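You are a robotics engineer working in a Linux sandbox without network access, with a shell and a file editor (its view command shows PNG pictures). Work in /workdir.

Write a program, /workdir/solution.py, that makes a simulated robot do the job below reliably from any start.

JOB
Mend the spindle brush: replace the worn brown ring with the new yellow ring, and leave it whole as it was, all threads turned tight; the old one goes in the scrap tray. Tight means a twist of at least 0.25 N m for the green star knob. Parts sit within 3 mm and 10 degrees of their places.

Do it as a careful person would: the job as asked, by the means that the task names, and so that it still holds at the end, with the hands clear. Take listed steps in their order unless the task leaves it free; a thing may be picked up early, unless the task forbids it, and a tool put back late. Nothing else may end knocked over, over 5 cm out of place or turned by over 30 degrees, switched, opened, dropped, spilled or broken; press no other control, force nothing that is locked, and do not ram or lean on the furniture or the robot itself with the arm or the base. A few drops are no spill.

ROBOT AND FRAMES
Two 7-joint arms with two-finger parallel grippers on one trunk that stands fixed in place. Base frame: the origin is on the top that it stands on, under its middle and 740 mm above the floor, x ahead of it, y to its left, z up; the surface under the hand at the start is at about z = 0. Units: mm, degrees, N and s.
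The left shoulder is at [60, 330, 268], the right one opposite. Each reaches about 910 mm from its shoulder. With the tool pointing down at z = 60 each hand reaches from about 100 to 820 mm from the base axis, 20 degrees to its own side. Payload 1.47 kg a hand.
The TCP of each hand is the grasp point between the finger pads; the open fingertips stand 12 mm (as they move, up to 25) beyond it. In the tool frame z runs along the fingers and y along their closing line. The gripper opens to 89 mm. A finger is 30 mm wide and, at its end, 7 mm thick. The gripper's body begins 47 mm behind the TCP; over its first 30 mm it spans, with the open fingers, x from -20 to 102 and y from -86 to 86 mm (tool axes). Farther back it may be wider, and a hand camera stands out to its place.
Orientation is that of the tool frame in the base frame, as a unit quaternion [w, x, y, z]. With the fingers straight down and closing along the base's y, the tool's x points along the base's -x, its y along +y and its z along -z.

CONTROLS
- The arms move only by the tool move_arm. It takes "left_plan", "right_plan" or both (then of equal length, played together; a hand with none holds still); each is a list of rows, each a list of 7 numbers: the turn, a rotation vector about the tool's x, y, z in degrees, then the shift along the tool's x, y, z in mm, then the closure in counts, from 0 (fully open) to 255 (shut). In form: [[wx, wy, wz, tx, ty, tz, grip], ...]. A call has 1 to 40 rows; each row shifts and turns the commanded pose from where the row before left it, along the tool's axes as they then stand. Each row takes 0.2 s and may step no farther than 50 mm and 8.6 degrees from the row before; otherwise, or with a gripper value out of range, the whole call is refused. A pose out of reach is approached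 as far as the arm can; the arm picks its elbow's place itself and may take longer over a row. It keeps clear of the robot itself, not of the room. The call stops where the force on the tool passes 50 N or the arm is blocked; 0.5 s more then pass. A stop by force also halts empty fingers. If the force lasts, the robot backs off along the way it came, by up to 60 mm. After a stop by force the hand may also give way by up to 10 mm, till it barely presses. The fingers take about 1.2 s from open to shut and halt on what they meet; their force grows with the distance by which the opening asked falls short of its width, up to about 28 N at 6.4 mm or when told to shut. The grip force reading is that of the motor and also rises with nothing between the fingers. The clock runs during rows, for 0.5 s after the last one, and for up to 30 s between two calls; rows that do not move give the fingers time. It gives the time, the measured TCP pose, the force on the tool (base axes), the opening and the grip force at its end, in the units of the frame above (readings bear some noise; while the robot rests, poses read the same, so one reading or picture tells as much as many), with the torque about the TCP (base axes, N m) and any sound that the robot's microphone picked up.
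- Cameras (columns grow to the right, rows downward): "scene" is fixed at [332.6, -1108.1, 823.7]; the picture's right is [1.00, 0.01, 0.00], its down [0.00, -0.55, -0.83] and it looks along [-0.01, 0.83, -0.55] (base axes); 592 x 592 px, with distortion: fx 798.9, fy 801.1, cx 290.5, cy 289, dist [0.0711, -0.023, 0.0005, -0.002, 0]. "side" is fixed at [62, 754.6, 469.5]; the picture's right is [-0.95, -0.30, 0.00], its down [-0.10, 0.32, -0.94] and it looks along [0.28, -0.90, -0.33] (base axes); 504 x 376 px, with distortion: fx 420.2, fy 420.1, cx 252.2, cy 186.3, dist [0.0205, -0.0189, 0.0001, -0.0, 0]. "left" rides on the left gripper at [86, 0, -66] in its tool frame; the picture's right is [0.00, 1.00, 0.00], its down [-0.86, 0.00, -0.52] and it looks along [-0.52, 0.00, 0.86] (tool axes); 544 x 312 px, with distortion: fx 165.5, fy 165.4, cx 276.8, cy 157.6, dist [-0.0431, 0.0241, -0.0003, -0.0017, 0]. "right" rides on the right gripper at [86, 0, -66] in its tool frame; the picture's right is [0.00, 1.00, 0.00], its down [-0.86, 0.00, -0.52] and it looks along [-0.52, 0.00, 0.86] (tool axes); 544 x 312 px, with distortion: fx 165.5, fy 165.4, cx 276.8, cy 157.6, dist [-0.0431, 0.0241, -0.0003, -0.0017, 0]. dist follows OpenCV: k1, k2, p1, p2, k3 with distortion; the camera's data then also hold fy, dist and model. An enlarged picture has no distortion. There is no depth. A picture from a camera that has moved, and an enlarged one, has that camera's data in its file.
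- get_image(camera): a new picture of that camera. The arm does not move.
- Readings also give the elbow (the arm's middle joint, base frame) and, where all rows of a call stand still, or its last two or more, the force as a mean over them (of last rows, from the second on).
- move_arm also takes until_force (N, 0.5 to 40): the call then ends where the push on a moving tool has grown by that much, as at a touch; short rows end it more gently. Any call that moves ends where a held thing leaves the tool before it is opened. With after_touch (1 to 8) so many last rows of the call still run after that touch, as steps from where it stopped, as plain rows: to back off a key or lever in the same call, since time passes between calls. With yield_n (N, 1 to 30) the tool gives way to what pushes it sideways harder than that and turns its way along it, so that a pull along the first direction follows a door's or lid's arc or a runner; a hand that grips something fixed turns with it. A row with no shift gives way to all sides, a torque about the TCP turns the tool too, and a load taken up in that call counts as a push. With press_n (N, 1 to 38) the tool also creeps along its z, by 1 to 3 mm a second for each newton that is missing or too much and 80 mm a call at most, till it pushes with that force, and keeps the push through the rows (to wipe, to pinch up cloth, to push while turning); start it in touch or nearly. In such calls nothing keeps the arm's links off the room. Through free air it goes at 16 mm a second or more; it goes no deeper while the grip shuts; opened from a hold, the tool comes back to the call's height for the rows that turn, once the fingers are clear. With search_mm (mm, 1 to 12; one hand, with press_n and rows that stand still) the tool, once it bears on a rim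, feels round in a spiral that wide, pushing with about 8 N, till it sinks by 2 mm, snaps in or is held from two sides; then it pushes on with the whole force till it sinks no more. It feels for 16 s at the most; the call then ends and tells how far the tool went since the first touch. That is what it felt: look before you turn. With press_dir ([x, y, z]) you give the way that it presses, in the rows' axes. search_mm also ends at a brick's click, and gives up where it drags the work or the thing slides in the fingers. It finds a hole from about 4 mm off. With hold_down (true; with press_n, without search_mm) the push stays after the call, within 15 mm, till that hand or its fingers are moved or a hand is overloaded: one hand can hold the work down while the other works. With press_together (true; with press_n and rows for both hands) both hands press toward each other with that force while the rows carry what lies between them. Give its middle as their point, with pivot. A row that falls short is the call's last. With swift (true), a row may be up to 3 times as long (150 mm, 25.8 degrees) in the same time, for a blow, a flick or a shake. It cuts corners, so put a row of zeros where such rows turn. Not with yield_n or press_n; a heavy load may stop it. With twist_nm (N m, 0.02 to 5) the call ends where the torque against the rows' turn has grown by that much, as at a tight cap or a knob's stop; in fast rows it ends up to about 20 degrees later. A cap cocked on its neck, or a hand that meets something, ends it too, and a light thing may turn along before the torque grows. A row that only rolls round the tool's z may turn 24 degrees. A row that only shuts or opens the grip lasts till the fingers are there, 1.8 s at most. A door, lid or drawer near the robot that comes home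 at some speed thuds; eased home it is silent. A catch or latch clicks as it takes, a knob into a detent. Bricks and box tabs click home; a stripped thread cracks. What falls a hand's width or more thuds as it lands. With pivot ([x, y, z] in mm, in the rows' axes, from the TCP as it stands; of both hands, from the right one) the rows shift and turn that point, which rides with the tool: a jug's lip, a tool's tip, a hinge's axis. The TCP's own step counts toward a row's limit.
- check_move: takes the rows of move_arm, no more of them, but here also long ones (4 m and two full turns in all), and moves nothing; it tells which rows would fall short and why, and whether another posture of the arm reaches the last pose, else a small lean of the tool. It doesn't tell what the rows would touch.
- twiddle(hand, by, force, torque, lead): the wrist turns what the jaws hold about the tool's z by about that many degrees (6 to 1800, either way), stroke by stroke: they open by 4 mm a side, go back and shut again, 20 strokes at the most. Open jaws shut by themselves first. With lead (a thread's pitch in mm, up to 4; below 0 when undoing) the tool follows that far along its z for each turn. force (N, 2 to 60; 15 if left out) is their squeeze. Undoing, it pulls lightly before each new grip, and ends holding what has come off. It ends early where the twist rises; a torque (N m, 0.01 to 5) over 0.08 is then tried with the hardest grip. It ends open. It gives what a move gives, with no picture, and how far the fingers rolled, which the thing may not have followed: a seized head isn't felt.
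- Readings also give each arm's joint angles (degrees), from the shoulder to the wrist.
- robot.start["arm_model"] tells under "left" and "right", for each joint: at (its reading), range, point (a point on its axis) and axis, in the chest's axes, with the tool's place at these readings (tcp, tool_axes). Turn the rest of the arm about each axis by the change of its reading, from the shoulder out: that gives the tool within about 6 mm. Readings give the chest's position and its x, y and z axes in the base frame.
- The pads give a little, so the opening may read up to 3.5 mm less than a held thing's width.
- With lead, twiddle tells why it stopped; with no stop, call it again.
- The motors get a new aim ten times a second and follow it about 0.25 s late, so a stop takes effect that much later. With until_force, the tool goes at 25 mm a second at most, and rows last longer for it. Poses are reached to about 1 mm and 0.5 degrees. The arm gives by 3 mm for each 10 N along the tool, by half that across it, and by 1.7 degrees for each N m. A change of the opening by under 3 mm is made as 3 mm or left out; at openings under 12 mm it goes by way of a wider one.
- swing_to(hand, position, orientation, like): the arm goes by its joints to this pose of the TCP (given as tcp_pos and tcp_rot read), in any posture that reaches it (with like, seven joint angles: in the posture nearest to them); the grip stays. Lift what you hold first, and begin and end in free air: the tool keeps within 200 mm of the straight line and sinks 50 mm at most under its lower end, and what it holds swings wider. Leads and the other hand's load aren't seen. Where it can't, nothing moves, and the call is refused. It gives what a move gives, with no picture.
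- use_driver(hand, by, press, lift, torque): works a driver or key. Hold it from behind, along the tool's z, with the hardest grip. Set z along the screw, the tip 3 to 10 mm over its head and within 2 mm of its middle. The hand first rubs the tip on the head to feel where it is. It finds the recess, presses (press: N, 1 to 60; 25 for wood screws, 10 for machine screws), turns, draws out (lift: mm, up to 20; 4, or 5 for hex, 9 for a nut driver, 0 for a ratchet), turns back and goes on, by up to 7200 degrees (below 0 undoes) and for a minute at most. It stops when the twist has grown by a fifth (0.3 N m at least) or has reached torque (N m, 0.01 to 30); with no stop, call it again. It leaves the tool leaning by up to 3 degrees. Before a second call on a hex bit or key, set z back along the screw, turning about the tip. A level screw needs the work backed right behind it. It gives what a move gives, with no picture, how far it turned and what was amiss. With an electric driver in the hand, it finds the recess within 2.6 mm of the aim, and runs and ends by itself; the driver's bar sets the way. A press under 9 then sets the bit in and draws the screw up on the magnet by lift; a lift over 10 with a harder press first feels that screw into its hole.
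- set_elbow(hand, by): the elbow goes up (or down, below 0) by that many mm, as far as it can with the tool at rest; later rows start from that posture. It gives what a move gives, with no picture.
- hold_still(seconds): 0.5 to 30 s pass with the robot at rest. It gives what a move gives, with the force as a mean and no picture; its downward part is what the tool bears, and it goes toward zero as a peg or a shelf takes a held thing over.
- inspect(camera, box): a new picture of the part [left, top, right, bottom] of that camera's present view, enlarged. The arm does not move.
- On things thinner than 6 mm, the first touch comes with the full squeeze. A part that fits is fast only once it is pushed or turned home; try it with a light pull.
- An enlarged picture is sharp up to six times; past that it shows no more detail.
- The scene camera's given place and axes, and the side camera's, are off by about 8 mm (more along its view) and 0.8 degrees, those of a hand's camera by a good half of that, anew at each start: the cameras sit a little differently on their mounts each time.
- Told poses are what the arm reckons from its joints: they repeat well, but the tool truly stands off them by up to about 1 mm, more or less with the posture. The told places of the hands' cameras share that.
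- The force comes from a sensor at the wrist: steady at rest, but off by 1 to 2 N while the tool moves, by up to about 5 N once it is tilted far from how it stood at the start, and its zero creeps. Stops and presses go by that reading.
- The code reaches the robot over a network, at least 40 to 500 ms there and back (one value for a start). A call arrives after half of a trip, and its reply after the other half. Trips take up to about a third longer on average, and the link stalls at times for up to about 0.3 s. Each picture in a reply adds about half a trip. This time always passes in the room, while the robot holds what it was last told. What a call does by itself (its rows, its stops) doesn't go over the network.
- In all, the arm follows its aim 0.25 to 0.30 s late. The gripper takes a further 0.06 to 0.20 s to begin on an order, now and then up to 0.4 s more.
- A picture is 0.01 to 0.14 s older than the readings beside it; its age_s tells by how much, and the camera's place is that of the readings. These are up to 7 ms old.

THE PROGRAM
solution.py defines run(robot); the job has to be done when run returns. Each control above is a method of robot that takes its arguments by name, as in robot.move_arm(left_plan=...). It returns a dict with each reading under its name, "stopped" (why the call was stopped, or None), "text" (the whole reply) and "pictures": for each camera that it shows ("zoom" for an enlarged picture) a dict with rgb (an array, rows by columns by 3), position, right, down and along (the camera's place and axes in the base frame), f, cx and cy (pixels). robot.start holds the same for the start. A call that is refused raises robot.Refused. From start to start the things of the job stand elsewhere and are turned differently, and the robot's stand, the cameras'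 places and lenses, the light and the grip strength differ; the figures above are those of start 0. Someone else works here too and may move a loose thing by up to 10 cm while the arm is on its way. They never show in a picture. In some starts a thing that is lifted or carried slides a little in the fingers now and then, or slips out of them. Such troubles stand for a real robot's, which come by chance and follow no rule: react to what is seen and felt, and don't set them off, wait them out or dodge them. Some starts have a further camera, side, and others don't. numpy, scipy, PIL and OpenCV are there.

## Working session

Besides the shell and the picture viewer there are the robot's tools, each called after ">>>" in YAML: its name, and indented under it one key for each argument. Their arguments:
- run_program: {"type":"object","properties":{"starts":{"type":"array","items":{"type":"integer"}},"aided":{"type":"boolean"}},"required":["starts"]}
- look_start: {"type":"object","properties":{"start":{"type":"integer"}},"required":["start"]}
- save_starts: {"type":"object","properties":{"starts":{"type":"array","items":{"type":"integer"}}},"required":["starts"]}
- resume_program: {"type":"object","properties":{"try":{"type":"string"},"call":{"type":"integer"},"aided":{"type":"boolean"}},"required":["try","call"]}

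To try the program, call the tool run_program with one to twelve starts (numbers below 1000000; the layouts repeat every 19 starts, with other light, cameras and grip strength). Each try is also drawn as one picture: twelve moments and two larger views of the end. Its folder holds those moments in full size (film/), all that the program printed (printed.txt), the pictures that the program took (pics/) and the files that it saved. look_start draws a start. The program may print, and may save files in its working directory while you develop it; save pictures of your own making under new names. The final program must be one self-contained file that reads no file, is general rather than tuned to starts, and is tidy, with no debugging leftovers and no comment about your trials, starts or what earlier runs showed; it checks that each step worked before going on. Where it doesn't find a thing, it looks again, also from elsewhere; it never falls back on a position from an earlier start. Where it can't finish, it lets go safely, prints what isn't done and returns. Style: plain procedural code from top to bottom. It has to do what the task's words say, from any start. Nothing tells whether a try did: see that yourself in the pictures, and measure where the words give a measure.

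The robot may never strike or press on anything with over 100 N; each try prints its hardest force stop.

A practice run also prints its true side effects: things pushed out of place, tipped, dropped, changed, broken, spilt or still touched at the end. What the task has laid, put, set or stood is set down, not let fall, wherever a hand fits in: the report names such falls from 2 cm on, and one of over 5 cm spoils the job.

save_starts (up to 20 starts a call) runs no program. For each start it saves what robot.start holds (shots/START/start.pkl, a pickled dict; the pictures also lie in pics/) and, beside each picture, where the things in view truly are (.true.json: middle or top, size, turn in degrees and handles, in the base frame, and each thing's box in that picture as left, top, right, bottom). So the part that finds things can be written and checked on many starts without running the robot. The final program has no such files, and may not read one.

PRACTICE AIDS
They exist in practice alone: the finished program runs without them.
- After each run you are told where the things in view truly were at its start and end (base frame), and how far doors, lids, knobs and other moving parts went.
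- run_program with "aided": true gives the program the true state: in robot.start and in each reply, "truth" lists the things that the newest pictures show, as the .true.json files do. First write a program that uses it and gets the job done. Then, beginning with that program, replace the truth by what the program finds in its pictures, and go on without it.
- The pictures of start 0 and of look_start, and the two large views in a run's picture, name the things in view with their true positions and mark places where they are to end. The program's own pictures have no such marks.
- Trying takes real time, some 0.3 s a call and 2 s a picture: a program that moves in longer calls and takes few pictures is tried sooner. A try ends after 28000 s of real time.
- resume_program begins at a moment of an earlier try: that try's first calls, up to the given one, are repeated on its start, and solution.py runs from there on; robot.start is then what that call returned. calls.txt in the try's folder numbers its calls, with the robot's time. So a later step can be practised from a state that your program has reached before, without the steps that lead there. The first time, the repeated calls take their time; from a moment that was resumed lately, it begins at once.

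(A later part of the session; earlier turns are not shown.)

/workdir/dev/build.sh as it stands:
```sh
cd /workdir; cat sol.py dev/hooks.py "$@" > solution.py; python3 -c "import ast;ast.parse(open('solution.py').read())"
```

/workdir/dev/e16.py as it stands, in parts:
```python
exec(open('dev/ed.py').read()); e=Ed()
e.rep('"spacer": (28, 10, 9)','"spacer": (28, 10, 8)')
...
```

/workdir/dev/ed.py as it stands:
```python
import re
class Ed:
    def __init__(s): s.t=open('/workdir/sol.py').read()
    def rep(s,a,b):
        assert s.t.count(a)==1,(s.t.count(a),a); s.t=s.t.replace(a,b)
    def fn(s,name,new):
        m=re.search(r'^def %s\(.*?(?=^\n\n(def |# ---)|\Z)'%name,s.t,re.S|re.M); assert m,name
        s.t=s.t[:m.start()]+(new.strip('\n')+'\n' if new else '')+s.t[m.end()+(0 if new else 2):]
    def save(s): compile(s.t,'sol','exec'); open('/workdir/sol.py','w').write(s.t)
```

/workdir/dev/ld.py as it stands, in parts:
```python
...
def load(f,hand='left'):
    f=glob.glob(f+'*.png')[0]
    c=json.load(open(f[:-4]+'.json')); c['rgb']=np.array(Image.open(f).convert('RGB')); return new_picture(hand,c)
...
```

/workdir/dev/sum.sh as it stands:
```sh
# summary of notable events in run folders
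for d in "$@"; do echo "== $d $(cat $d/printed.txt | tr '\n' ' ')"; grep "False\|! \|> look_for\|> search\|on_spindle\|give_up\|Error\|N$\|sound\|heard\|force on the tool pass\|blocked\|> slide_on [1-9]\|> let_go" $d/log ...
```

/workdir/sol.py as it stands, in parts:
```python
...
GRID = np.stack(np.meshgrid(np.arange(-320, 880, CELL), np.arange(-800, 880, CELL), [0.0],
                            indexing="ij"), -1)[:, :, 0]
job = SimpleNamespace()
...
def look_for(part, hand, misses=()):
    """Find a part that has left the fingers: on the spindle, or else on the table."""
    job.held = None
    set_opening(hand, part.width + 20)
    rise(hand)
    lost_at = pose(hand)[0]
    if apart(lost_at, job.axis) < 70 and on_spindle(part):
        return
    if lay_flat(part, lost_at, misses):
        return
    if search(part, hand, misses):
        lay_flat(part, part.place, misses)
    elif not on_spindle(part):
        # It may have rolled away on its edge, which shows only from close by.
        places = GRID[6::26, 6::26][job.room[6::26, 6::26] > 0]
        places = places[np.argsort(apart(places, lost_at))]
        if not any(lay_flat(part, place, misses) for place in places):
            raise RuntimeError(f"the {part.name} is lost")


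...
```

```bash
cd /workdir && grep -v "likeness\|> rest\|< measure" runs/035_start48/log.txt | grep -A70 "#### DROP" | cut -c1-200 | head -90; echo; grep -n "force on the tool pass\|blocked" runs/035_start13/log.txt | cut -c1-220
```

```text
 384.4  #### DROP flange [368.6  62.8   0. ] 60 -29.33977182679527
 386.4  . 161 mo l [368.4  62.9  59.7] F [-0.7 -1.1  0.3] Mz 0.0 w 84.9 J 52 14 1 131 -35 53 -42 
 386.4  > look_for flange left
 388.0   . 162 mo l [368.4  62.9  59.7] F [-0.7 -1.3  0.3] Mz 0.0 w 60.7 J 52 14 1 131 -35 53 -42 
 391.6   . 163 mo l [368.3  62.9 242.6] F [-0.6 -1.3  0.4] Mz 0.01 w 60.7 J 52 -4 4 120 -27 78 -56 
 391.6   > lay_flat flange [368.3  62.9 242.6] ()
 394.2     . 164 sw l [388.7  97.8 244.7] F [-0.4  0.6  0.3] Mz 0.06 w 60.7 J 20 -10 0 129 32 71 -114 
 396.0     . 165 mo l [388.6  97.6 244.6] F [-0.6  0.3  0.2] Mz 0.05 w 88.8 J 20 -10 0 129 32 71 -114 
 396.0     . 166 inspect
 396.0    < patch_below flange [368.3  62.9 242.6] () = ([480.3  24.9  10. ],63.43) [('silver ', [478.0, 24.0, 20.0], -28.0, 90)]
 402.4     . 167 sw l [445.3   4.2 244.5] F [-0.6 -1.6  0.1] Mz 0.08 w 88.3 J 34 3 18 116 -36 63 100 
 403.7     . 168 mo l [445.4   4.5 244.5] F [-0.5 -1.7  0.3] Mz 0.09 w 88.3 J 34 3 18 116 -36 63 100 
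 403.7     . 169 inspect
 403.7    < patch_below flange [480.3  24.9   0. ] () = ([477.6  24.5  10. ],63.43) [('silver ', [478.0, 24.0, 20.0], -28.0, 90)]
 403.7    > push_over flange [477.6  24.5   0. ] 63.43
 403.7    < push_over = False 
 403.7   < lay_flat = False 
 403.7   > search flange left ()
 403.7    . 170 get_image
 403.7    < spot pic flange () = False None
 411.9    . 171 sw l [259.8 190.1 450.4] F [-0.3  1.  -0.2] Mz 0.07 w 88.8 J 20 -20 -2 100 17 126 -145 
 411.9    . 172 get_image
 411.9    < spot pic flange () = False None
 414.9    . 173 sw l [303.4 352.1 449.9] F [-0.5  0.8  0.3] Mz 0.06 w 88.8 J -20 -19 -2 100 17 126 -145 
 414.9    . 174 get_image
 414.9    < spot pic flange () = False None
 417.9    . 175 sw l [246.7 487.  449.8] F [-0.4  0.1  0.3] Mz 0.04 w 88.8 J -54 -20 -3 100 17 126 -144 
 417.9    . 176 get_image
 417.9    < spot pic flange () = False None
 420.7     . 177 sw l [349.9 407.9 469.7] F [-0.2 -0.4  0.6] Mz 0.0 w 88.8 J -16 -27 1 102 0 105 -136 
 422.5    . 178 sw r [ 259.9 -189.9  449.8] F [ 0.7  1.2 -0.6] Mz 0.08 w 75.2 J 19 -20 0 100 17 126 -145 
 422.5    . 179 get_image
 422.5    < spot pic flange () = False None
 425.6    . 180 sw r [ 302.4 -351.6  449.7] F [ 1.3  0.4 -0.8] Mz 0.09 w 75.2 J -19 -20 -2 100 17 126 -144 
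 425.6    . 181 get_image
 425.6    < spot pic flange () = False None
 429.2    . 182 sw r [ 247.  -486.4  450. ] F [ 1.2 -0.2 -0.7] Mz 0.09 w 75.2 J -53 -20 -3 100 17 126 -144 
 429.2    . 183 get_image
 429.2    < spot pic flange () = False None
 429.2   < search = False 
 429.2   > on_spindle flange
 433.3     . 184 sw r [ 360.  -330.3  470.5] F [0.  0.3 0.4] Mz 0.0 w 75.2 J -1 -27 0 102 0 105 -135 
 435.9    . 185 sw l [223.9  31.3 241.8] F [-0.3  1.4  0. ] Mz 0.12 w 88.3 J 39 -19 0 137 34 78 -123 
 437.5    . 186 mo l [224.2  31.6 241.8] F [-0.3  1.3  0.1] Mz 0.11 w 80.7 J 39 -19 0 137 34 78 -123 
 437.5    . 187 inspect
 437.5   < on_spindle = False 
 437.5   > lay_flat flange [352.  80.   0.] ()
 440.9     . 188 sw l [378.9 107.2 245. ] F [-0.4  0.9  0.3] Mz 0.07 w 80.5 J 20 -7 0 124 28 79 -125 
 443.3     . 189 mo l [380.3 108.  245. ] F [-0.1  0.9  0. ] Mz 0.06 w 88.8 J 19 -7 -1 124 28 79 -125 
 443.3     . 190 inspect
 443.3    < patch_below flange [352.  80.   0.] () = ([480.9  23.3  10. ],63.43) [('silver ', [478.0, 24.0, 20.0], -28.0, 90)]
 449.9     . 191 sw l [446.5   3.3 245.3] F [-0.4 -1.7  0.5] Mz 0.1 w 88.3 J 48 3 4 116 -36 62 100 
 451.1     . 192 mo l [446.5   3.5 245.2] F [-0.4 -1.6  0.3] Mz 0.09 w 88.3 J 48 3 4 116 -36 62 99 
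 451.1     . 193 inspect
 451.1    < patch_below flange [480.9  23.3   0. ] () = ([477.2  24.4  10. ],61.39) [('silver ', [478.0, 24.0, 20.0], -28.0, 90)]
 451.1    > push_over flange [477.2  24.4   0. ] 61.39
 451.1    < push_over = False 
 451.1   < lay_flat = False 
 451.1   > lay_flat flange [ 352. -128.    0.] ()
 457.6     . 194 sw l [380.6 -99.8 245.1] F [-0.2  1.1  0.5] Mz 0.07 w 88.8 J 37 13 4 102 32 70 -106 
 458.8     . 195 mo l [380.5 -99.8 245.2] F [-0.2  1.1  0.4] Mz 0.07 w 88.8 J 37 13 4 102 32 70 -106 
 458.8     . 196 inspect
 458.8    < patch_below flange [ 352. -128.    0.] () = None [('silver ', [478.0, 24.0, 20.0], -28.0, 90)]
 458.8   < lay_flat = False 
 458.8   > lay_flat flange [144.  80.   0.] ()
 465.9     . 197 sw l [115.7  52.1 244.8] F [-0.4 -1.4  0.4] Mz 0.06 w 88.3 J 90 -18 4 133 -18 89 144 
 467.1     . 198 mo l [115.7  51.8 245. ] F [-0.3 -1.3  0.7] Mz 0.05 w 88.3 J 90 -18 4 133 -18 89 144 
 467.1     . 199 inspect
 467.1    < patch_below flange [144.  80.   0.] () = None [('silver ', [478.0, 24.0, 20.0], -28.0, 90)]
 467.1   < lay_flat = False 
 467.1   > lay_flat flange [352. 288.   0.] ()

724: 727.6     . 346 sw r [ 357.2 -332.1  421.7] F [-0.2 -0.5 -0.7] Mz 0.0 w 74.4 J -8 -33 2 115 6 96 -127 stopped (right hand): the force on the tool passed its limit at 50 N (the readings are from after the stop); t
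726: 730.4     . 348 sw r [ 348.6 -336.   397.2] F [-0.1 -0.2 -0.4] Mz 0.01 w 74.4 J -12 -37 1 123 12 93 -118 stopped (right hand): the force on the tool passed its limit at 50 N (the readings are from after the stop); t
728: 733.3     . 350 sw r [ 341.7 -343.   478.7] F [-0.1  0.1 -0.7] Mz -0.01 w 74.4 J -17 -33 0 106 16 105 -108 stopped (right hand): the arm was blocked (hand on something outside); the commanded pose is now the measure
```

```bash
cd /workdir && sed -n 700,735p runs/035_start13/log.txt | cut -c1-200; ls runs/035_start13 runs/035_start13/film | head -50
```

```text
 710.4   < lay_flat = False 
 710.4   > lay_flat knob [-272.   80.    0.] ()
 710.4     > rest right
 710.4     ! travel left [-233.4   90.4  245. ]
 710.4     > rest left
 712.9      . 339 sw l [115.4 -99.8 320.2] F [ 0.3 -0.1  0.4] Mz 0.02 w 88.4 J 90 -25 2 135 -28 51 61 
 715.7      . 340 sw l [355.5  42.1 356.8] F [-0.1  0.1  0.1] Mz 0.02 w 88.4 J 52 -26 2 127 -20 65 12 
 717.8      . 341 sw l [438.5 279.4 393.3] F [ 0.  -0.1  0.1] Mz 0.02 w 88.4 J 16 -26 0 118 -14 78 -37 
 720.0      . 342 sw l [365.9 486.5 430.7] F [0.2 0.2 0.2] Mz 0.01 w 88.4 J -22 -27 0 110 -7 92 -86 
 722.1      . 343 sw l [209.6 588.9 470. ] F [0.2 0.  0.2] Mz 0.01 w 88.4 J -56 -27 -3 102 -1 105 -133 
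 722.1     ! travel right [-272.   40.  245.]
 722.1    < patch_below knob [-272.   80.    0.] () = None [('green s', [-1037.0, 723.0, -730.0], 108.0, 0)]
 722.1   < lay_flat = False 
 722.1   > lay_flat knob [ -64. -128.    0.] ()
 722.1     > rest left
 722.1     ! travel right [-104. -128.  245.]
 722.1    < patch_below knob [ -64. -128.    0.] () = None [('green s', [-1037.0, 723.0, -730.0], 108.0, 0)]
 722.1   < lay_flat = False 
 722.1   > lay_flat knob [ 352. -336.    0.] ()
 722.1     > rest right
 724.3      . 344 sw r [ 359.8 -330.4  469.9] F [-0.1  0.  -0.1] Mz 0.0 w 74.4 J -1 -27 0 102 0 105 -135 
 724.3     ! travel left [ 313.4 -325.6  245. ]
 724.3     > rest left
 726.0      . 345 sw l [209.6 588.9 469.9] F [0.1 0.  0.4] Mz 0.01 w 88.4 J -56 -27 -3 102 -1 105 -133 
 727.6     . 346 sw r [ 357.2 -332.1  421.7] F [-0.2 -0.5 -0.7] Mz 0.0 w 74.4 J -8 -33 2 115 6 96 -127 stopped (right hand): the force on the tool passed its limit at 50 N (the readings are from after
 729.0     . 347 sw r [ 357.1 -332.1  421.8] F [ 0.   0.  -0.4] Mz 0.0 w 74.4 J -6 -33 0 115 6 96 -126 
 730.4     . 348 sw r [ 348.6 -336.   397.2] F [-0.1 -0.2 -0.4] Mz 0.01 w 74.4 J -12 -37 1 123 12 93 -118 stopped (right hand): the force on the tool passed its limit at 50 N (the readings are from af
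 732.0     . 349 sw r [ 348.7 -335.9  479.7] F [ 0.  -0.1 -0.5] Mz 0.0 w 74.4 J -11 -31 0 104 11 105 -116 
 733.3     . 350 sw r [ 341.7 -343.   478.7] F [-0.1  0.1 -0.7] Mz -0.01 w 74.4 J -17 -33 0 106 16 105 -108 stopped (right hand): the arm was blocked (hand on something outside); the commanded pose is
 733.3     ! travel right [ 332.  -370.6  245. ]
 733.3    < patch_below knob [ 352. -336.    0.] () = None [('green s', [-1037.0, 723.0, -730.0], 108.0, 0)]
 733.3   < lay_flat = False 
 733.3   > lay_flat knob [ 144. -336.    0.] ()
 733.3     > rest right
 735.1      . 351 sw r [ 359.4 -330.2  469.5] F [-0.1  0.  -0.1] Mz 0.0 w 74.4 J -1 -27 0 102 0 105 -135 
 736.4     . 352 sw l [209.3 588.5 479.4] F [ 0.3 -0.2 -0.2] Mz 0.01 w 88.4 J -56 -26 -3 100 -1 107 -133 
runs/035_start13:
calls.txt
film
film.png
log.txt
pics
printed.txt
solution.py
state_049_unscrew_knob.pkl
state_094_take_off.pkl
state_106_take_off.pkl
state_118_take_off.pkl
state_133_take_off.pkl
state_149_take_off.pkl

runs/035_start13/film:
00_0s.png
01_26s.png
02_72s.png
03_97s.png
04_142s.png
05_182s.png
06_257s.png
07_326s.png
08_458s.png
09_567s.png
10_736s.png
11_775s.png
```

View /workdir/runs/035_start13/film.png

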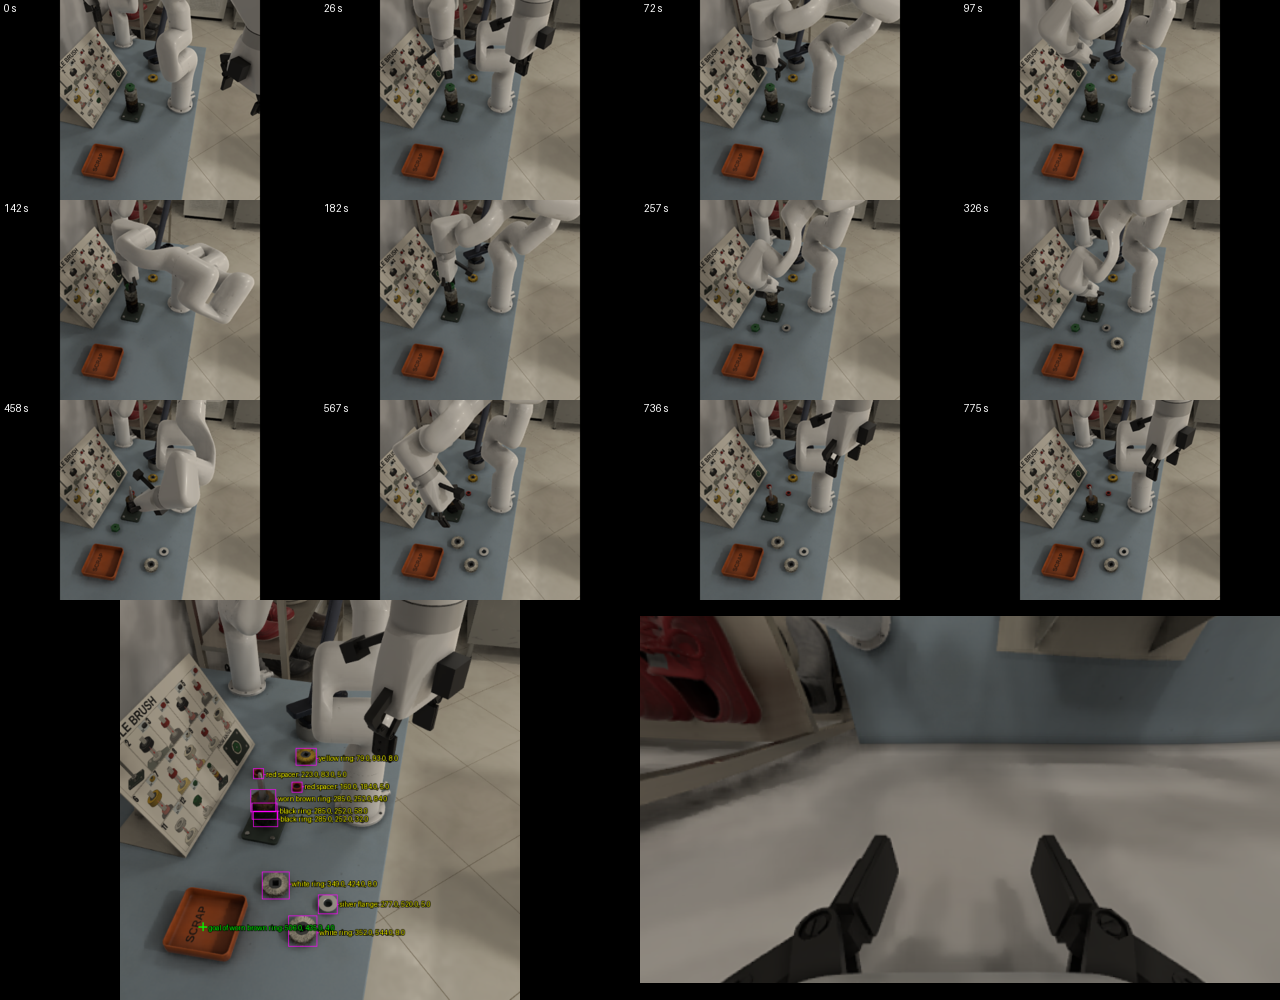

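```bash
cd /workdir && cat > /tmp/room13.py <<'EOF'
import pickle,sys,numpy as np,cv2,glob
ims=[]
for d in ('runs/035_start13','runs/035_start48','runs/035_start9'):
    st,a=pickle.load(open(sorted(glob.glob(d+'/state_*'))[-1],'rb'))
    r=st['room']; im=np.zeros(r.shape+(3,),np.uint8)
    im[r>0]=(90,90,90); im[r>100]=(160,160,160); im[(r>0)&~st['bare']]=(0,0,200)
    for i in range(6,r.shape[0],26):
        for j in range(6,r.shape[1],26): im[i,j]=(0,255,0)
    for h,(p,f) in st['rest_poses'].items():
        cv2.circle(im,(int((p[1]+800)/8),int((p[0]+320)/8)),2,(255,255,0),-1)
    cv2.circle(im,(int((st['axis'][1]+800)/8),int((st['axis'][0]+320)/8)),3,(0,255,255),-1)
    ims.append(cv2.resize(im[::-1,::-1],None,fx=2,fy=2,interpolation=cv2.INTER_NEAREST))
cv2.imwrite('/tmp/room.png',np.hstack(ims))
EOF
python3 /tmp/room13.py
```

```text
(no output)
```

View /tmp/room.png

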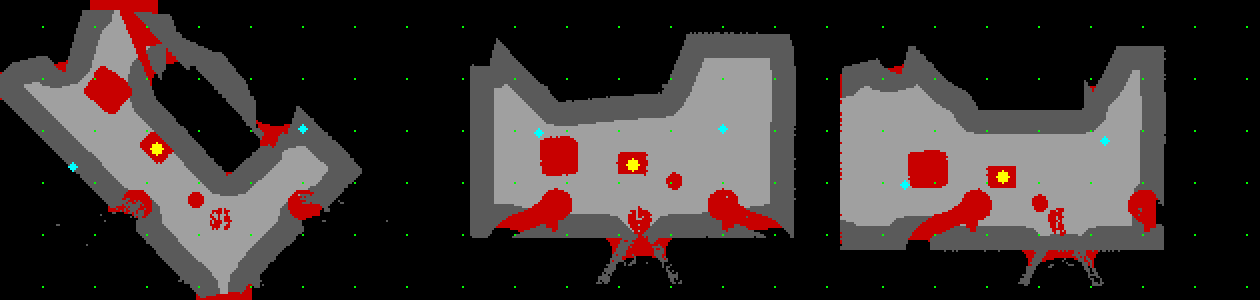

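```bash
cd /workdir && python3 - <<'EOF'
exec(open('dev/ed.py').read()); e=Ed()
e.rep('''        places = GRID[6::26, 6::26][job.room[6::26, 6::26] > 0]
''','''        places = GRID[::20, ::20][job.room[::20, ::20] > 70]
''')
e.save()
EOF
sh dev/build.sh
```

```text
(no output)
```

>>> run_program:
  starts: [71,72,73,74,75,76,77,78,79,80,81,82]

```text
start 71: the program ran to its end; ended at 696 s after 345 calls; force stops 0; side effects: none; picture: runs/036_start71/film.png
truly, at the start (base frame, mm): black ring middle [223.0, 180.0, 32.0], turned -90.0 degrees; black ring middle [223.0, 180.0, 58.0], turned -90.0 degrees; yellow ring middle [71.0, 178.0, 8.0], turned -21.0 degrees; white ring middle [223.0, 180.0, 110.0], turned -90.0 degrees; white ring middle [223.0, 180.0, 136.0], turned -90.0 degrees; silver flange middle [223.0, 180.0, 149.0], turned -90.0 degrees; green star knob middle [223.0, 180.0, 164.0], turned -90.0 degrees; worn brown ring middle [223.0, 180.0, 84.0], turned -90.0 degrees; brush scrap top [250.0, 465.0, 4.0], turned -87.0 degrees; leaflet middle [523.0, 103.0, 133.0], turned -73.0 degrees; scrap tray middle [250.0, 465.0, 15.0], turned -87.0 degrees
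truly, at the end (base frame, mm): black ring middle [223.0, 180.0, 32.0], turned -90.0 degrees; black ring middle [223.0, 180.0, 58.0], turned -90.0 degrees; red spacer middle [223.0, 180.0, 71.0], turned -90.0 degrees; yellow ring middle [223.0, 180.0, 84.0], turned -1.0 degrees; red spacer middle [223.0, 180.0, 97.0], turned -77.0 degrees; white ring middle [223.0, 180.0, 110.0], turned -90.0 degrees; red spacer middle [223.0, 180.0, 123.0], turned -107.0 degrees; white ring middle [223.0, 180.0, 136.0], turned -90.0 degrees; silver flange middle [224.0, 180.0, 149.0], turned -90.0 degrees; green star knob middle [223.0, 180.0, 164.0], turned 35.0 degrees; worn brown ring middle [254.0, 465.0, 12.0], turned 30.0 degrees; brush scrap top [250.0, 465.0, 4.0], turned -87.0 degrees
The brush is mended and the worn ring is in the scrap tray.

start 72: the program ran to its end; ended at 748 s after 343 calls; force stops 0; side effects: none; picture: runs/036_start72/film.png
truly, at the start (base frame, mm): black ring middle [173.0, 180.0, 32.0], turned -90.0 degrees; red spacer middle [173.0, 180.0, 45.0], turned -90.0 degrees; black ring middle [173.0, 180.0, 58.0], turned -90.0 degrees; red spacer middle [173.0, 180.0, 71.0], turned -90.0 degrees; yellow ring middle [207.0, 65.0, 8.0], turned -177.0 degrees; red spacer middle [173.0, 180.0, 97.0], turned -90.0 degrees; white ring middle [173.0, 180.0, 110.0], turned -90.0 degrees; red spacer middle [173.0, 180.0, 123.0], turned -90.0 degrees; white ring middle [173.0, 180.0, 136.0], turned -90.0 degrees; silver flange middle [173.0, 180.0, 149.0], turned -90.0 degrees; green star knob middle [173.0, 180.0, 164.0], turned -90.0 degrees; worn brown ring middle [173.0, 180.0, 84.0], turned -90.0 degrees; brush scrap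 top [200.0, 465.0, 4.0], turned -87.0 degrees; scrap tray middle [200.0, 465.0, 15.0], turned -87.0 degrees; leaflet middle [557.0, 237.0, 133.0], turned -89.0 degrees
truly, at the end (base frame, mm): black ring middle [173.0, 180.0, 32.0], turned -90.0 degrees; red spacer middle [173.0, 180.0, 45.0], turned -90.0 degrees; black ring middle [173.0, 180.0, 58.0], turned -90.0 degrees; red spacer middle [173.0, 180.0, 71.0], turned -90.0 degrees; yellow ring middle [173.0, 180.0, 84.0], turned 179.0 degrees; red spacer middle [173.0, 179.0, 97.0], turned -90.0 degrees; white ring middle [173.0, 180.0, 110.0], turned -90.0 degrees; red spacer middle [173.0, 179.0, 123.0], turned -57.0 degrees; white ring middle [173.0, 180.0, 136.0], turned -91.0 degrees; silver flange middle [173.0, 179.0, 149.0], turned -90.0 degrees; green star knob middle [173.0, 180.0, 164.0], turned 140.0 degrees; worn brown ring middle [198.0, 467.0, 12.0], turned -30.0 degrees; brush scrap top [200.0, 465.0, 4.0], turned -87.0 degrees
The brush is mended and the worn ring is in the scrap tray.

start 73: the program ran to its end; ended at 694 s after 351 calls; force stops 0; side effects: none; picture: runs/036_start73/film.png
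truly, at the start (base frame, mm): black ring middle [223.0, 80.0, 32.0], turned -90.0 degrees; red spacer middle [223.0, 80.0, 45.0], turned -90.0 degrees; black ring middle [223.0, 80.0, 58.0], turned -90.0 degrees; red spacer middle [223.0, 80.0, 71.0], turned -90.0 degrees; yellow ring middle [232.0, -274.0, 8.0], turned 52.0 degrees; white ring middle [223.0, 80.0, 110.0], turned -90.0 degrees; red spacer middle [223.0, 80.0, 123.0], turned -90.0 degrees; white ring middle [223.0, 80.0, 136.0], turned -90.0 degrees; silver flange middle [223.0, 80.0, 149.0], turned -90.0 degrees; green star knob middle [223.0, 80.0, 164.0], turned -90.0 degrees; worn brown ring middle [223.0, 80.0, 84.0], turned -90.0 degrees; brush scrap top [250.0, 365.0, 4.0], turned -87.0 degrees; leaflet middle [544.0, 184.0, 133.0], turned -98.0 degrees; scrap tray middle [250.0, 365.0, 15.0], turned -87.0 degrees
truly, at the end (base frame, mm): black ring middle [223.0, 80.0, 32.0], turned -90.0 degrees; red spacer middle [223.0, 80.0, 45.0], turned -90.0 degrees; black ring middle [223.0, 80.0, 58.0], turned -90.0 degrees; red spacer middle [223.0, 80.0, 71.0], turned -90.0 degrees; yellow ring middle [223.0, 80.0, 84.0], turned 90.0 degrees; red spacer middle [223.0, 79.0, 97.0], turned -90.0 degrees; white ring middle [223.0, 80.0, 110.0], turned -90.0 degrees; red spacer middle [224.0, 80.0, 123.0], turned -90.0 degrees; white ring middle [223.0, 80.0, 136.0], turned -91.0 degrees; silver flange middle [223.0, 79.0, 149.0], turned -90.0 degrees; green star knob middle [223.0, 80.0, 164.0], turned 129.0 degrees; worn brown ring middle [250.0, 368.0, 12.0], turned -45.0 degrees; brush scrap top [250.0, 365.0, 4.0], turned -87.0 degrees
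The brush is mended and the worn ring is in the scrap tray.

start 74: the program ran to its end; ended at 712 s after 357 calls; force stops 0; side effects: none; picture: runs/036_start74/film.png
truly, at the start (base frame, mm): black ring middle [223.0, 30.0, 32.0], turned -90.0 degrees; black ring middle [223.0, 30.0, 58.0], turned -90.0 degrees; yellow ring middle [305.0, -133.0, 8.0], turned -106.0 degrees; white ring middle [223.0, 30.0, 110.0], turned -90.0 degrees; white ring middle [223.0, 30.0, 136.0], turned -90.0 degrees; silver flange middle [223.0, 30.0, 149.0], turned -90.0 degrees; green star knob middle [223.0, 30.0, 164.0], turned -90.0 degrees; worn brown ring middle [223.0, 30.0, 84.0], turned -90.0 degrees; brush scrap top [250.0, 315.0, 4.0], turned -87.0 degrees; leaflet middle [489.0, 36.0, 133.0], turned -86.0 degrees; scrap tray middle [250.0, 315.0, 15.0], turned -87.0 degrees
truly, at the end (base frame, mm): black ring middle [223.0, 30.0, 32.0], turned -90.0 degrees; black ring middle [223.0, 30.0, 58.0], turned -90.0 degrees; red spacer middle [223.0, 30.0, 71.0], turned -90.0 degrees; yellow ring middle [223.0, 30.0, 84.0], turned 90.0 degrees; red spacer middle [223.0, 29.0, 97.0], turned -105.0 degrees; white ring middle [223.0, 30.0, 110.0], turned -90.0 degrees; red spacer middle [224.0, 30.0, 123.0], turned -90.0 degrees; white ring middle [223.0, 30.0, 136.0], turned -90.0 degrees; silver flange middle [223.0, 29.0, 149.0], turned -91.0 degrees; green star knob middle [223.0, 30.0, 164.0], turned 53.0 degrees; worn brown ring middle [251.0, 311.0, 12.0], turned -30.0 degrees; brush scrap top [250.0, 315.0, 4.0], turned -87.0 degrees
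The brush is mended and the worn ring is in the scrap tray.

start 75: the program ran to its end; ended at 684 s after 337 calls; force stops 0; side effects: none; picture: runs/036_start75/film.png
truly, at the start (base frame, mm): black ring middle [223.0, 130.0, 32.0], turned -90.0 degrees; red spacer middle [223.0, 130.0, 45.0], turned -90.0 degrees; black ring middle [223.0, 130.0, 58.0], turned -90.0 degrees; red spacer middle [223.0, 130.0, 71.0], turned -90.0 degrees; yellow ring middle [250.0, -26.0, 8.0], turned 57.0 degrees; red spacer middle [223.0, 130.0, 97.0], turned -90.0 degrees; white ring middle [223.0, 130.0, 110.0], turned -90.0 degrees; red spacer middle [223.0, 130.0, 123.0], turned -90.0 degrees; white ring middle [223.0, 130.0, 136.0], turned -90.0 degrees; silver flange middle [223.0, 130.0, 149.0], turned -90.0 degrees; green star knob middle [223.0, 130.0, 164.0], turned -90.0 degrees; worn brown ring middle [223.0, 130.0, 84.0], turned -90.0 degrees; brush scrap top [250.0, 415.0, 4.0], turned -87.0 degrees; leaflet middle [508.0, 230.0, 133.0], turned -104.0 degrees; scrap tray middle [250.0, 415.0, 15.0], turned -87.0 degrees
truly, at the end (base frame, mm): black ring middle [223.0, 130.0, 32.0], turned -90.0 degrees; red spacer middle [223.0, 130.0, 45.0], turned -90.0 degrees; black ring middle [223.0, 130.0, 58.0], turned -90.0 degrees; red spacer middle [223.0, 130.0, 71.0], turned -90.0 degrees; yellow ring middle [223.0, 130.0, 84.0], turned 89.0 degrees; red spacer middle [223.0, 130.0, 97.0], turned -45.0 degrees; white ring middle [223.0, 130.0, 110.0], turned -91.0 degrees; red spacer middle [224.0, 129.0, 123.0], turned -105.0 degrees; white ring middle [223.0, 130.0, 136.0], turned -90.0 degrees; silver flange middle [223.0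, 129.0, 149.0], turned -90.0 degrees; green star knob middle [223.0, 130.0, 164.0], turned 124.0 degrees; worn brown ring middle [250.0, 417.0, 12.0], turned -45.0 degrees; brush scrap top [250.0, 415.0, 4.0], turned -87.0 degrees
The brush is mended and the worn ring is in the scrap tray.

start 76: the program ran to its end; ended at 684 s after 341 calls; force stops 0; side effects: none; picture: runs/036_start76/film.png
truly, at the start (base frame, mm): black ring middle [223.0, -120.0, 32.0], turned -90.0 degrees; black ring middle [223.0, -120.0, 58.0], turned -90.0 degrees; yellow ring middle [201.0, -216.0, 8.0], turned -39.0 degrees; white ring middle [223.0, -120.0, 110.0], turned -90.0 degrees; white ring middle [223.0, -120.0, 136.0], turned -90.0 degrees; silver flange middle [223.0, -120.0, 149.0], turned -90.0 degrees; green star knob middle [223.0, -120.0, 164.0], turned -90.0 degrees; worn brown ring middle [223.0, -120.0, 84.0], turned -90.0 degrees; brush scrap top [250.0, 165.0, 4.0], turned -87.0 degrees; leaflet middle [574.0, -201.0, 133.0], turned -94.0 degrees; scrap tray middle [250.0, 165.0, 15.0], turned -87.0 degrees
truly, at the end (base frame, mm): black ring middle [223.0, -120.0, 32.0], turned -90.0 degrees; black ring middle [223.0, -120.0, 58.0], turned -90.0 degrees; yellow ring middle [223.0, -120.0, 84.0], turned 0.0 degrees; white ring middle [223.0, -120.0, 110.0], turned -90.0 degrees; white ring middle [223.0, -120.0, 136.0], turned -90.0 degrees; silver flange middle [223.0, -120.0, 149.0], turned -75.0 degrees; green star knob middle [223.0, -120.0, 164.0], turned 128.0 degrees; worn brown ring middle [249.0, 166.0, 12.0], turned -90.0 degrees; brush scrap top [250.0, 165.0, 4.0], turned -87.0 degrees
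The brush is mended and the worn ring is in the scrap tray.

start 77: the program ran to its end; ended at 675 s after 336 calls; force stops 0; side effects: none; picture: runs/036_start77/film.png
truly, at the start (base frame, mm): black ring middle [223.0, -120.0, 32.0], turned -90.0 degrees; red spacer middle [223.0, -120.0, 45.0], turned -90.0 degrees; black ring middle [223.0, -120.0, 58.0], turned -90.0 degrees; red spacer middle [223.0, -120.0, 71.0], turned -90.0 degrees; yellow ring middle [259.0, -17.0, 8.0], turned -35.0 degrees; red spacer middle [223.0, -120.0, 97.0], turned -90.0 degrees; white ring middle [223.0, -120.0, 110.0], turned -90.0 degrees; red spacer middle [223.0, -120.0, 123.0], turned -90.0 degrees; white ring middle [223.0, -120.0, 136.0], turned -90.0 degrees; silver flange middle [223.0, -120.0, 149.0], turned -90.0 degrees; green star knob middle [223.0, -120.0, 164.0], turned -90.0 degrees; worn brown ring middle [223.0, -120.0, 84.0], turned -90.0 degrees; brush scrap top [250.0, 165.0, 4.0], turned -87.0 degrees; leaflet middle [556.0, -96.0, 133.0], turned -100.0 degrees; scrap tray middle [250.0, 165.0, 15.0], turned -87.0 degrees
truly, at the end (base frame, mm): black ring middle [223.0, -120.0, 32.0], turned -90.0 degrees; red spacer middle [223.0, -120.0, 45.0], turned -90.0 degrees; black ring middle [223.0, -120.0, 58.0], turned -90.0 degrees; red spacer middle [223.0, -120.0, 71.0], turned -90.0 degrees; yellow ring middle [223.0, -120.0, 84.0], turned -90.0 degrees; red spacer middle [223.0, -121.0, 97.0], turned -120.0 degrees; white ring middle [223.0, -120.0, 110.0], turned -90.0 degrees; red spacer middle [224.0, -120.0, 123.0], turned -105.0 degrees; white ring middle [223.0, -120.0, 136.0], turned -90.0 degrees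; silver flange middle [222.0, -120.0, 149.0], turned -105.0 degrees; green star knob middle [223.0, -120.0, 164.0], turned -28.0 degrees; worn brown ring middle [251.0, 160.0, 12.0], turned -45.0 degrees; brush scrap top [250.0, 165.0, 4.0], turned -87.0 degrees
The brush is mended and the worn ring is in the scrap tray.

start 78: the program ran to its end; ended at 313 s after 164 calls; force stops 3, the hardest at 56 N; side effects: none; picture: runs/036_start78/film.png
truly, at the start (base frame, mm): black ring middle [223.0, -120.0, 32.0], turned -90.0 degrees; black ring middle [223.0, -120.0, 58.0], turned -90.0 degrees; red spacer middle [223.0, -120.0, 71.0], turned -90.0 degrees; yellow ring middle [114.0, -225.0, 8.0], turned 139.0 degrees; red spacer middle [223.0, -120.0, 97.0], turned -90.0 degrees; white ring middle [223.0, -120.0, 110.0], turned -90.0 degrees; red spacer middle [223.0, -120.0, 123.0], turned -90.0 degrees; white ring middle [223.0, -120.0, 136.0], turned -90.0 degrees; silver flange middle [223.0, -120.0, 149.0], turned -90.0 degrees; green star knob middle [223.0, -120.0, 164.0], turned -90.0 degrees; worn brown ring middle [223.0, -120.0, 84.0], turned -90.0 degrees; brush scrap top [250.0, 165.0, 4.0], turned -87.0 degrees; leaflet middle [505.0, 7.0, 133.0], turned -70.0 degrees; scrap tray middle [250.0, 165.0, 15.0], turned -87.0 degrees
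truly, at the end (base frame, mm): black ring middle [223.0, -120.0, 32.0], turned -90.0 degrees; black ring middle [223.0, -120.0, 58.0], turned -90.0 degrees; red spacer middle [223.0, -120.0, 71.0], turned -90.0 degrees; yellow ring middle [114.0, -225.0, 8.0], turned 139.0 degrees; red spacer middle [400.0, -225.0, 5.0], turned 180.0 degrees; white ring middle [280.0, -320.0, 8.0], turned -150.0 degrees; red spacer middle [353.0, -129.0, 5.0], turned -142.0 degrees; white ring middle [305.0, -225.0, 8.0], turned -150.0 degrees; silver flange middle [161.0, -8.0, 5.0], turned -24.0 degrees; green star knob middle [281.0, -8.0, 10.0], turned -72.0 degrees; worn brown ring middle [223.0, -120.0, 84.0], turned -90.0 degrees; brush scrap top [250.0, 165.0, 4.0], turned -87.0 degrees; leaflet middle [505.0, 7.0, 133.0], turned -70.0 degrees; scrap tray middle [250.0, 165.0, 15.0], turned -87.0 degrees
Stopped: the right hand cannot rise.
Not done: the brown ring is not in the scrap tray; the yellow ring is not on the spindle; the brush is not whole; the knob is not tight.

start 79: the program ran to its end; ended at 749 s after 358 calls; force stops 0; side effects: none; picture: runs/036_start79/film.png
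truly, at the start (base frame, mm): black ring middle [223.0, 130.0, 32.0], turned -90.0 degrees; black ring middle [223.0, 130.0, 58.0], turned -90.0 degrees; yellow ring middle [274.0, -61.0, 8.0], turned 77.0 degrees; white ring middle [223.0, 130.0, 110.0], turned -90.0 degrees; white ring middle [223.0, 130.0, 136.0], turned -90.0 degrees; silver flange middle [223.0, 130.0, 149.0], turned -90.0 degrees; green star knob middle [223.0, 130.0, 164.0], turned -90.0 degrees; worn brown ring middle [223.0, 130.0, 84.0], turned -90.0 degrees; brush scrap top [250.0, 415.0, 4.0], turned -87.0 degrees; leaflet middle [581.0, 30.0, 133.0], turned -88.0 degrees
truly, at the end (base frame, mm): black ring middle [223.0, 130.0, 32.0], turned -90.0 degrees; black ring middle [223.0, 130.0, 58.0], turned -90.0 degrees; yellow ring middle [223.0, 130.0, 84.0], turned 90.0 degrees; red spacer middle [222.0, 130.0, 97.0], turned -75.0 degrees; white ring middle [223.0, 130.0, 110.0], turned -89.0 degrees; white ring middle [223.0, 130.0, 136.0], turned -90.0 degrees; silver flange middle [223.0, 130.0, 149.0], turned -105.0 degrees; green star knob middle [223.0, 130.0, 164.0], turned 141.0 degrees; worn brown ring middle [249.0, 418.0, 12.0], turned -45.0 degrees; brush scrap top [250.0, 415.0, 4.0], turned -87.0 degrees
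The brush is mended and the worn ring is in the scrap tray.

start 80: the program ran to its end; ended at 688 s after 332 calls; force stops 0; side effects: none; picture: runs/036_start80/film.png
truly, at the start (base frame, mm): black ring middle [173.0, 130.0, 32.0], turned -90.0 degrees; black ring middle [173.0, 130.0, 58.0], turned -90.0 degrees; red spacer middle [173.0, 130.0, 71.0], turned -90.0 degrees; yellow ring middle [236.0, 42.0, 8.0], turned 146.0 degrees; red spacer middle [173.0, 130.0, 97.0], turned -90.0 degrees; white ring middle [173.0, 130.0, 110.0], turned -90.0 degrees; red spacer middle [173.0, 130.0, 123.0], turned -90.0 degrees; white ring middle [173.0, 130.0, 136.0], turned -90.0 degrees; silver flange middle [173.0, 130.0, 149.0], turned -90.0 degrees; green star knob middle [173.0, 130.0, 164.0], turned -90.0 degrees; worn brown ring middle [173.0, 130.0, 84.0], turned -90.0 degrees; brush scrap top [200.0, 415.0, 4.0], turned -87.0 degrees
truly, at the end (base frame, mm): black ring middle [173.0, 130.0, 32.0], turned -90.0 degrees; black ring middle [173.0, 130.0, 58.0], turned -90.0 degrees; red spacer middle [173.0, 130.0, 71.0], turned -90.0 degrees; yellow ring middle [173.0, 130.0, 84.0], turned 89.0 degrees; red spacer middle [173.0, 130.0, 97.0], turned -90.0 degrees; white ring middle [173.0, 130.0, 110.0], turned -90.0 degrees; red spacer middle [173.0, 130.0, 123.0], turned -75.0 degrees; white ring middle [173.0, 130.0, 136.0], turned -90.0 degrees; silver flange middle [172.0, 130.0, 149.0], turned -75.0 degrees; green star knob middle [173.0, 130.0, 164.0], turned 143.0 degrees; worn brown ring middle [199.0, 416.0, 12.0], turned -5.0 degrees; brush scrap top [200.0, 415.0, 4.0], turned -87.0 degrees
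The brush is mended and the worn ring is in the scrap tray.

start 81: the program ran to its end; ended at 759 s after 344 calls; force stops 0; side effects: none; picture: runs/036_start81/film.png
truly, at the start (base frame, mm): black ring middle [223.0, 180.0, 32.0], turned -90.0 degrees; black ring middle [223.0, 180.0, 58.0], turned -90.0 degrees; yellow ring middle [83.0, 137.0, 8.0], turned -30.0 degrees; white ring middle [223.0, 180.0, 110.0], turned -90.0 degrees; white ring middle [223.0, 180.0, 136.0], turned -90.0 degrees; silver flange middle [223.0, 180.0, 149.0], turned -90.0 degrees; green star knob middle [223.0, 180.0, 164.0], turned -90.0 degrees; worn brown ring middle [223.0, 180.0, 84.0], turned -90.0 degrees; brush scrap top [250.0, 465.0, 4.0], turned -87.0 degrees; scrap tray middle [250.0, 465.0, 15.0], turned -87.0 degrees
truly, at the end (base frame, mm): black ring middle [223.0, 180.0, 32.0], turned -90.0 degrees; black ring middle [223.0, 180.0, 58.0], turned -90.0 degrees; red spacer middle [223.0, 180.0, 71.0], turned -90.0 degrees; yellow ring middle [223.0, 180.0, 84.0], turned 180.0 degrees; red spacer middle [223.0, 180.0, 97.0], turned -105.0 degrees; white ring middle [223.0, 180.0, 110.0], turned -90.0 degrees; red spacer middle [223.0, 180.0, 123.0], turned -105.0 degrees; white ring middle [223.0, 180.0, 136.0], turned -90.0 degrees; silver flange middle [223.0, 180.0, 149.0], turned -90.0 degrees; green star knob middle [223.0, 180.0, 164.0], turned 33.0 degrees; worn brown ring middle [254.0, 464.0, 12.0], turned 30.0 degrees; brush scrap top [250.0, 465.0, 4.0], turned -87.0 degrees
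The brush is mended and the worn ring is in the scrap tray.

start 82: the program ran to its end; ended at 752 s after 357 calls; force stops 0; side effects: none; picture: runs/036_start82/film.png
truly, at the start (base frame, mm): black ring middle [223.0, 180.0, 32.0], turned -90.0 degrees; black ring middle [223.0, 180.0, 58.0], turned -90.0 degrees; yellow ring middle [56.0, 108.0, 8.0], turned 105.0 degrees; white ring middle [223.0, 180.0, 110.0], turned -90.0 degrees; white ring middle [223.0, 180.0, 136.0], turned -90.0 degrees; silver flange middle [223.0, 180.0, 149.0], turned -90.0 degrees; green star knob middle [223.0, 180.0, 164.0], turned -90.0 degrees; worn brown ring middle [223.0, 180.0, 84.0], turned -90.0 degrees; brush scrap top [250.0, 465.0, 4.0], turned -87.0 degrees; scrap tray middle [250.0, 465.0, 15.0], turned -87.0 degrees; leaflet middle [484.0, 70.0, 133.0], turned -80.0 degrees
truly, at the end (base frame, mm): black ring middle [223.0, 180.0, 32.0], turned -90.0 degrees; black ring middle [223.0, 180.0, 58.0], turned -90.0 degrees; red spacer middle [223.0, 180.0, 71.0], turned -90.0 degrees; yellow ring middle [223.0, 180.0, 84.0], turned 0.0 degrees; red spacer middle [223.0, 180.0, 97.0], turned -105.0 degrees; white ring middle [223.0, 180.0, 110.0], turned -90.0 degrees; red spacer middle [223.0, 180.0, 123.0], turned -89.0 degrees; white ring middle [223.0, 180.0, 136.0], turned -90.0 degrees; silver flange middle [223.0, 181.0, 149.0], turned -90.0 degrees; green star knob middle [223.0, 180.0, 164.0], turned 51.0 degrees; worn brown ring middle [254.0, 465.0, 12.0], turned 30.0 degrees; brush scrap top [250.0, 465.0, 4.0], turned -87.0 degrees
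The brush is mended and the worn ring is in the scrap tray.
```

```bash
cd /workdir && grep -v "likeness\|> rest\|< measure" runs/036_start78/log.txt | tail -42 | cut -c1-260; sh dev/sum.sh runs/036_start*; ls runs/036_start78 runs/036_start78/film
```

```text
 267.8    . 141 mo r [ 279.7 -323.   243. ] F [0.3 0.3 0.1] Mz 0.04 w 74.8 J -27 -43 -3 154 28 88 -125 
 267.8   < set_down = True 
 267.8  > take lower spacer 
 269.8   . 142 sw r [ 226.1 -122.5  244.7] F [0.  0.  0.3] Mz 0.0 w 74.8 J 25 -28 0 144 28 87 -132 
 271.2   . 143 mo r [ 226.1 -122.7  214.6] F [0.  0.3 0.2] Mz 0.03 w 47.5 J 25 -27 1 147 29 82 -134 
 275.6    . 144 mo r [ 226.3 -122.8  121.6] F [0.2 0.3 0.4] Mz 0.04 w 47.5 J 27 -16 1 155 33 66 -143 
 275.6   < lower right [ 226.4 -122.8  121.4] _ 8 = 0.20 
 277.0   . 145 mo r [ 226.1 -122.8  121.5] F [0.1 0.3 0.7] Mz 0.04 w 28.0 J 27 -16 1 155 33 66 -143 
 279.4   . 146 mo r [ 226.2 -122.9  242.6] F [-0.2  0.3  0.1] Mz 0.03 w 28.0 J 26 -28 0 144 28 87 -132 
 279.4  > lay_aside right
 279.4    < choose_grip lower spacer [ 400. -224.    0.] ((right,[-30  60  90 120 270 300],35)) = (right,60,35) 
 279.4   < free_place lower spacer right (35) right = ([ 400. -224.    0.],60) 
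 279.4   > set_down [ 400. -224.    0.] 60
 281.4    . 147 sw r [ 397.7 -228.   244.7] F [0.6 0.6 0.2] Mz 0.03 w 28.0 J 3 -39 -1 156 39 49 -80 
 283.6    . 148 mo r [ 398.2 -227.9   64.9] F [0.2 0.7 0.4] Mz 0.01 w 28.0 J 21 -7 -10 160 85 24 -128 
 285.4     . 149 mo r [ 398.2 -227.9   37.1] F [0.4 0.3 0.5] Mz 0.03 w 28.0 J 21 0 -11 158 95 26 -140 
 285.4    < lower right [ 397.9 -227.6   37.5] _ 4 = -0.40 
 287.3     . 150 mo r [ 397.8 -227.5   29.6] F [0.5 0.4 1.1] Mz 0.02 w 28.0 J 21 2 -11 158 98 26 -142 stopped in row 6 (right hand): the force on the tool changed by as much as was asked; the commanded pose now l
 288.4     . 151 mo r [ 398.  -227.3   29.6] F [0.3 0.3 1.1] Mz 0.01 w 28.0 J 21 2 -11 157 98 26 -142 stopped in row 3 (right hand): the force on the tool changed by as much as was asked; the commanded pose now l
 288.4    < lower right [ 397.9 -227.6   21.5] _ 4 = 8.10 
 289.8    . 152 mo r [ 398.  -227.3   29.5] F [0.6 0.5 0.3] Mz 0.02 w 48.0 J 21 2 -11 157 98 26 -142 
 293.4    . 153 mo r [ 397.2 -227.8  243.5] F [0.3 0.4 0.2] Mz 0.02 w 48.0 J 5 -39 -2 157 38 48 -79 
 293.4   < set_down = True 
 293.4  > scrap brown ring
 293.4   < choose_grip brown ring [246. 164.   4.] ((right,_,35),(left,_,35),(right,_,-30),(left,_,-30)) = (right,105,35) 
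 293.4   > take brown ring 
 295.4    . 154 sw r [ 224.5 -122.2  241.9] F [-0.2  0.3  0.3] Mz 0.04 w 48.0 J 26 -29 0 144 28 86 -132 
 296.8    . 155 mo r [ 224.7 -122.2  211.6] F [0.1 0.2 0.3] Mz 0.03 w 74.8 J 26 -27 0 148 29 82 -134 
 301.8     . 156 mo r [ 224.7 -122.3  103. ] F [0.1 0.4 0.1] Mz 0.04 w 74.8 J 28 -13 1 156 34 62 -144 
 301.8    < lower right [ 224.9 -121.9  103. ] _ 8 = 0.04 
 303.7    . 157 mo r [ 224.9 -122.3  103.1] F [0.  0.  0.6] Mz 0.01 w 56.0 J 28 -13 1 156 34 62 -144 
 305.0    . 158 mo r [ 224.6 -122.6  158.3] F [0.  0.2 0. ] Mz 0.03 w 35.5 J 27 -22 1 153 31 72 -138 stopped in row 5 (right hand): the held thing left the tool; the commanded pose is now the measured one
 306.0    . 159 mo r [ 225.2 -121.4  158.3] F [0.9 1.1 0.3] Mz 0.26 w 15.5 J 27 -22 1 153 31 72 -138 stopped in row 3 (right hand): the force on the tool passed its limit at 50 N (the readings are from after the
 306.0    ! take RuntimeError('the right hand cannot rise')
 306.0   ! scrap RuntimeError('the right hand cannot rise')
 306.0  > let_go
 307.1   . 160 mo r [ 224.5 -121.2  159. ] F [1.1 2.2 0.3] Mz 0.28 w 15.5 J 27 -22 1 153 30 72 -138 stopped in row 3 (right hand): the force on the tool passed its limit at 56 N (the readings are from after the
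 308.2   . 161 mo r [ 223.9 -121.   160. ] F [ 1.   1.7 -0.2] Mz 0.29 w 15.5 J 28 -22 1 153 30 72 -137 stopped in row 3 (right hand): the force on the tool passed its limit at 54 N (the readings are from after the
 309.2   . 162 mo l [360.  329.8 470. ] F [0.1 0.  0. ] Mz 0.0 w 80.5 J -1 -27 0 102 0 105 -135 
 311.0   . 163 mo r [ 224.  -121.1  159.8] F [0.  0.2 0.3] Mz 0.03 w 80.8 J 28 -22 1 153 30 72 -137 
 312.8   . 164 mo r [ 223.  -120.5  243.4] F [0.2 0.2 0.3] Mz 0.03 w 80.8 J 27 -30 0 144 28 86 -130 
 312.8  END
== runs/036_start71 The brush is mended and the worn ring is in the scrap tray. 
== runs/036_start72 The brush is mended and the worn ring is in the scrap tray. 
 480.9 > look_for upper spacer left ([352. 208. 0.])
== runs/036_start73 The brush is mended and the worn ring is in the scrap tray. 
 186.9 < set_down = False 
 186.9 > look_for flange left
 336.8 > look_for yellow ring left ([ 230. -272. 0.])
== runs/036_start74 The brush is mended and the worn ring is in the scrap tray. 
 481.0 > look_for upper white ring left
== runs/036_start75 The brush is mended and the worn ring is in the scrap tray. 
== runs/036_start76 The brush is mended and the worn ring is in the scrap tray. 
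== runs/036_start77 The brush is mended and the worn ring is in the scrap tray. 
== runs/036_start78 Stopped: the right hand cannot rise. Not done: the brown ring is not in the scrap tray; the yellow ring is not on the spindle; the brush is not whole; the knob is not tight. 
 306.0 . 159 mo r [ 225.2 -121.4 158.3] F [0.9 1.1 0.3] Mz 0.26 w 15.5 J 27 -22 1 153 31 72 -138 stopped in row 3 (right hand): the force on the t
 306.0 ! take RuntimeError('the right hand cannot rise')
 306.0 ! scrap RuntimeError('the right hand cannot rise')
 306.0 > let_go
 307.1 . 160 mo r [ 224.5 -121.2 159. ] F [1.1 2.2 0.3] Mz 0.28 w 15.5 J 27 -22 1 153 30 72 -138 stopped in row 3 (right hand): the force on the to
 308.2 . 161 mo r [ 223.9 -121. 160. ] F [ 1. 1.7 -0.2] Mz 0.29 w 15.5 J 28 -22 1 153 30 72 -137 stopped in row 3 (right hand): the force on the
== runs/036_start79 The brush is mended and the worn ring is in the scrap tray. 
== runs/036_start80 The brush is mended and the worn ring is in the scrap tray. 
== runs/036_start81 The brush is mended and the worn ring is in the scrap tray. 
== runs/036_start82 The brush is mended and the worn ring is in the scrap tray. 
runs/036_start78:
calls.txt
film
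film.png
log.txt
pics
printed.txt
solution.py
state_046_unscrew_knob.pkl
state_091_take_off.pkl
state_103_take_off.pkl
state_116_take_off.pkl
state_128_take_off.pkl
state_141_take_off.pkl
state_153_scrap.pkl

runs/036_start78/film:
00_0s.png
01_20s.png
02_38s.png
03_69s.png
04_90s.png
05_107s.png
06_128s.png
07_153s.png
08_184s.png
09_233s.png
10_276s.png
11_313s.png
```

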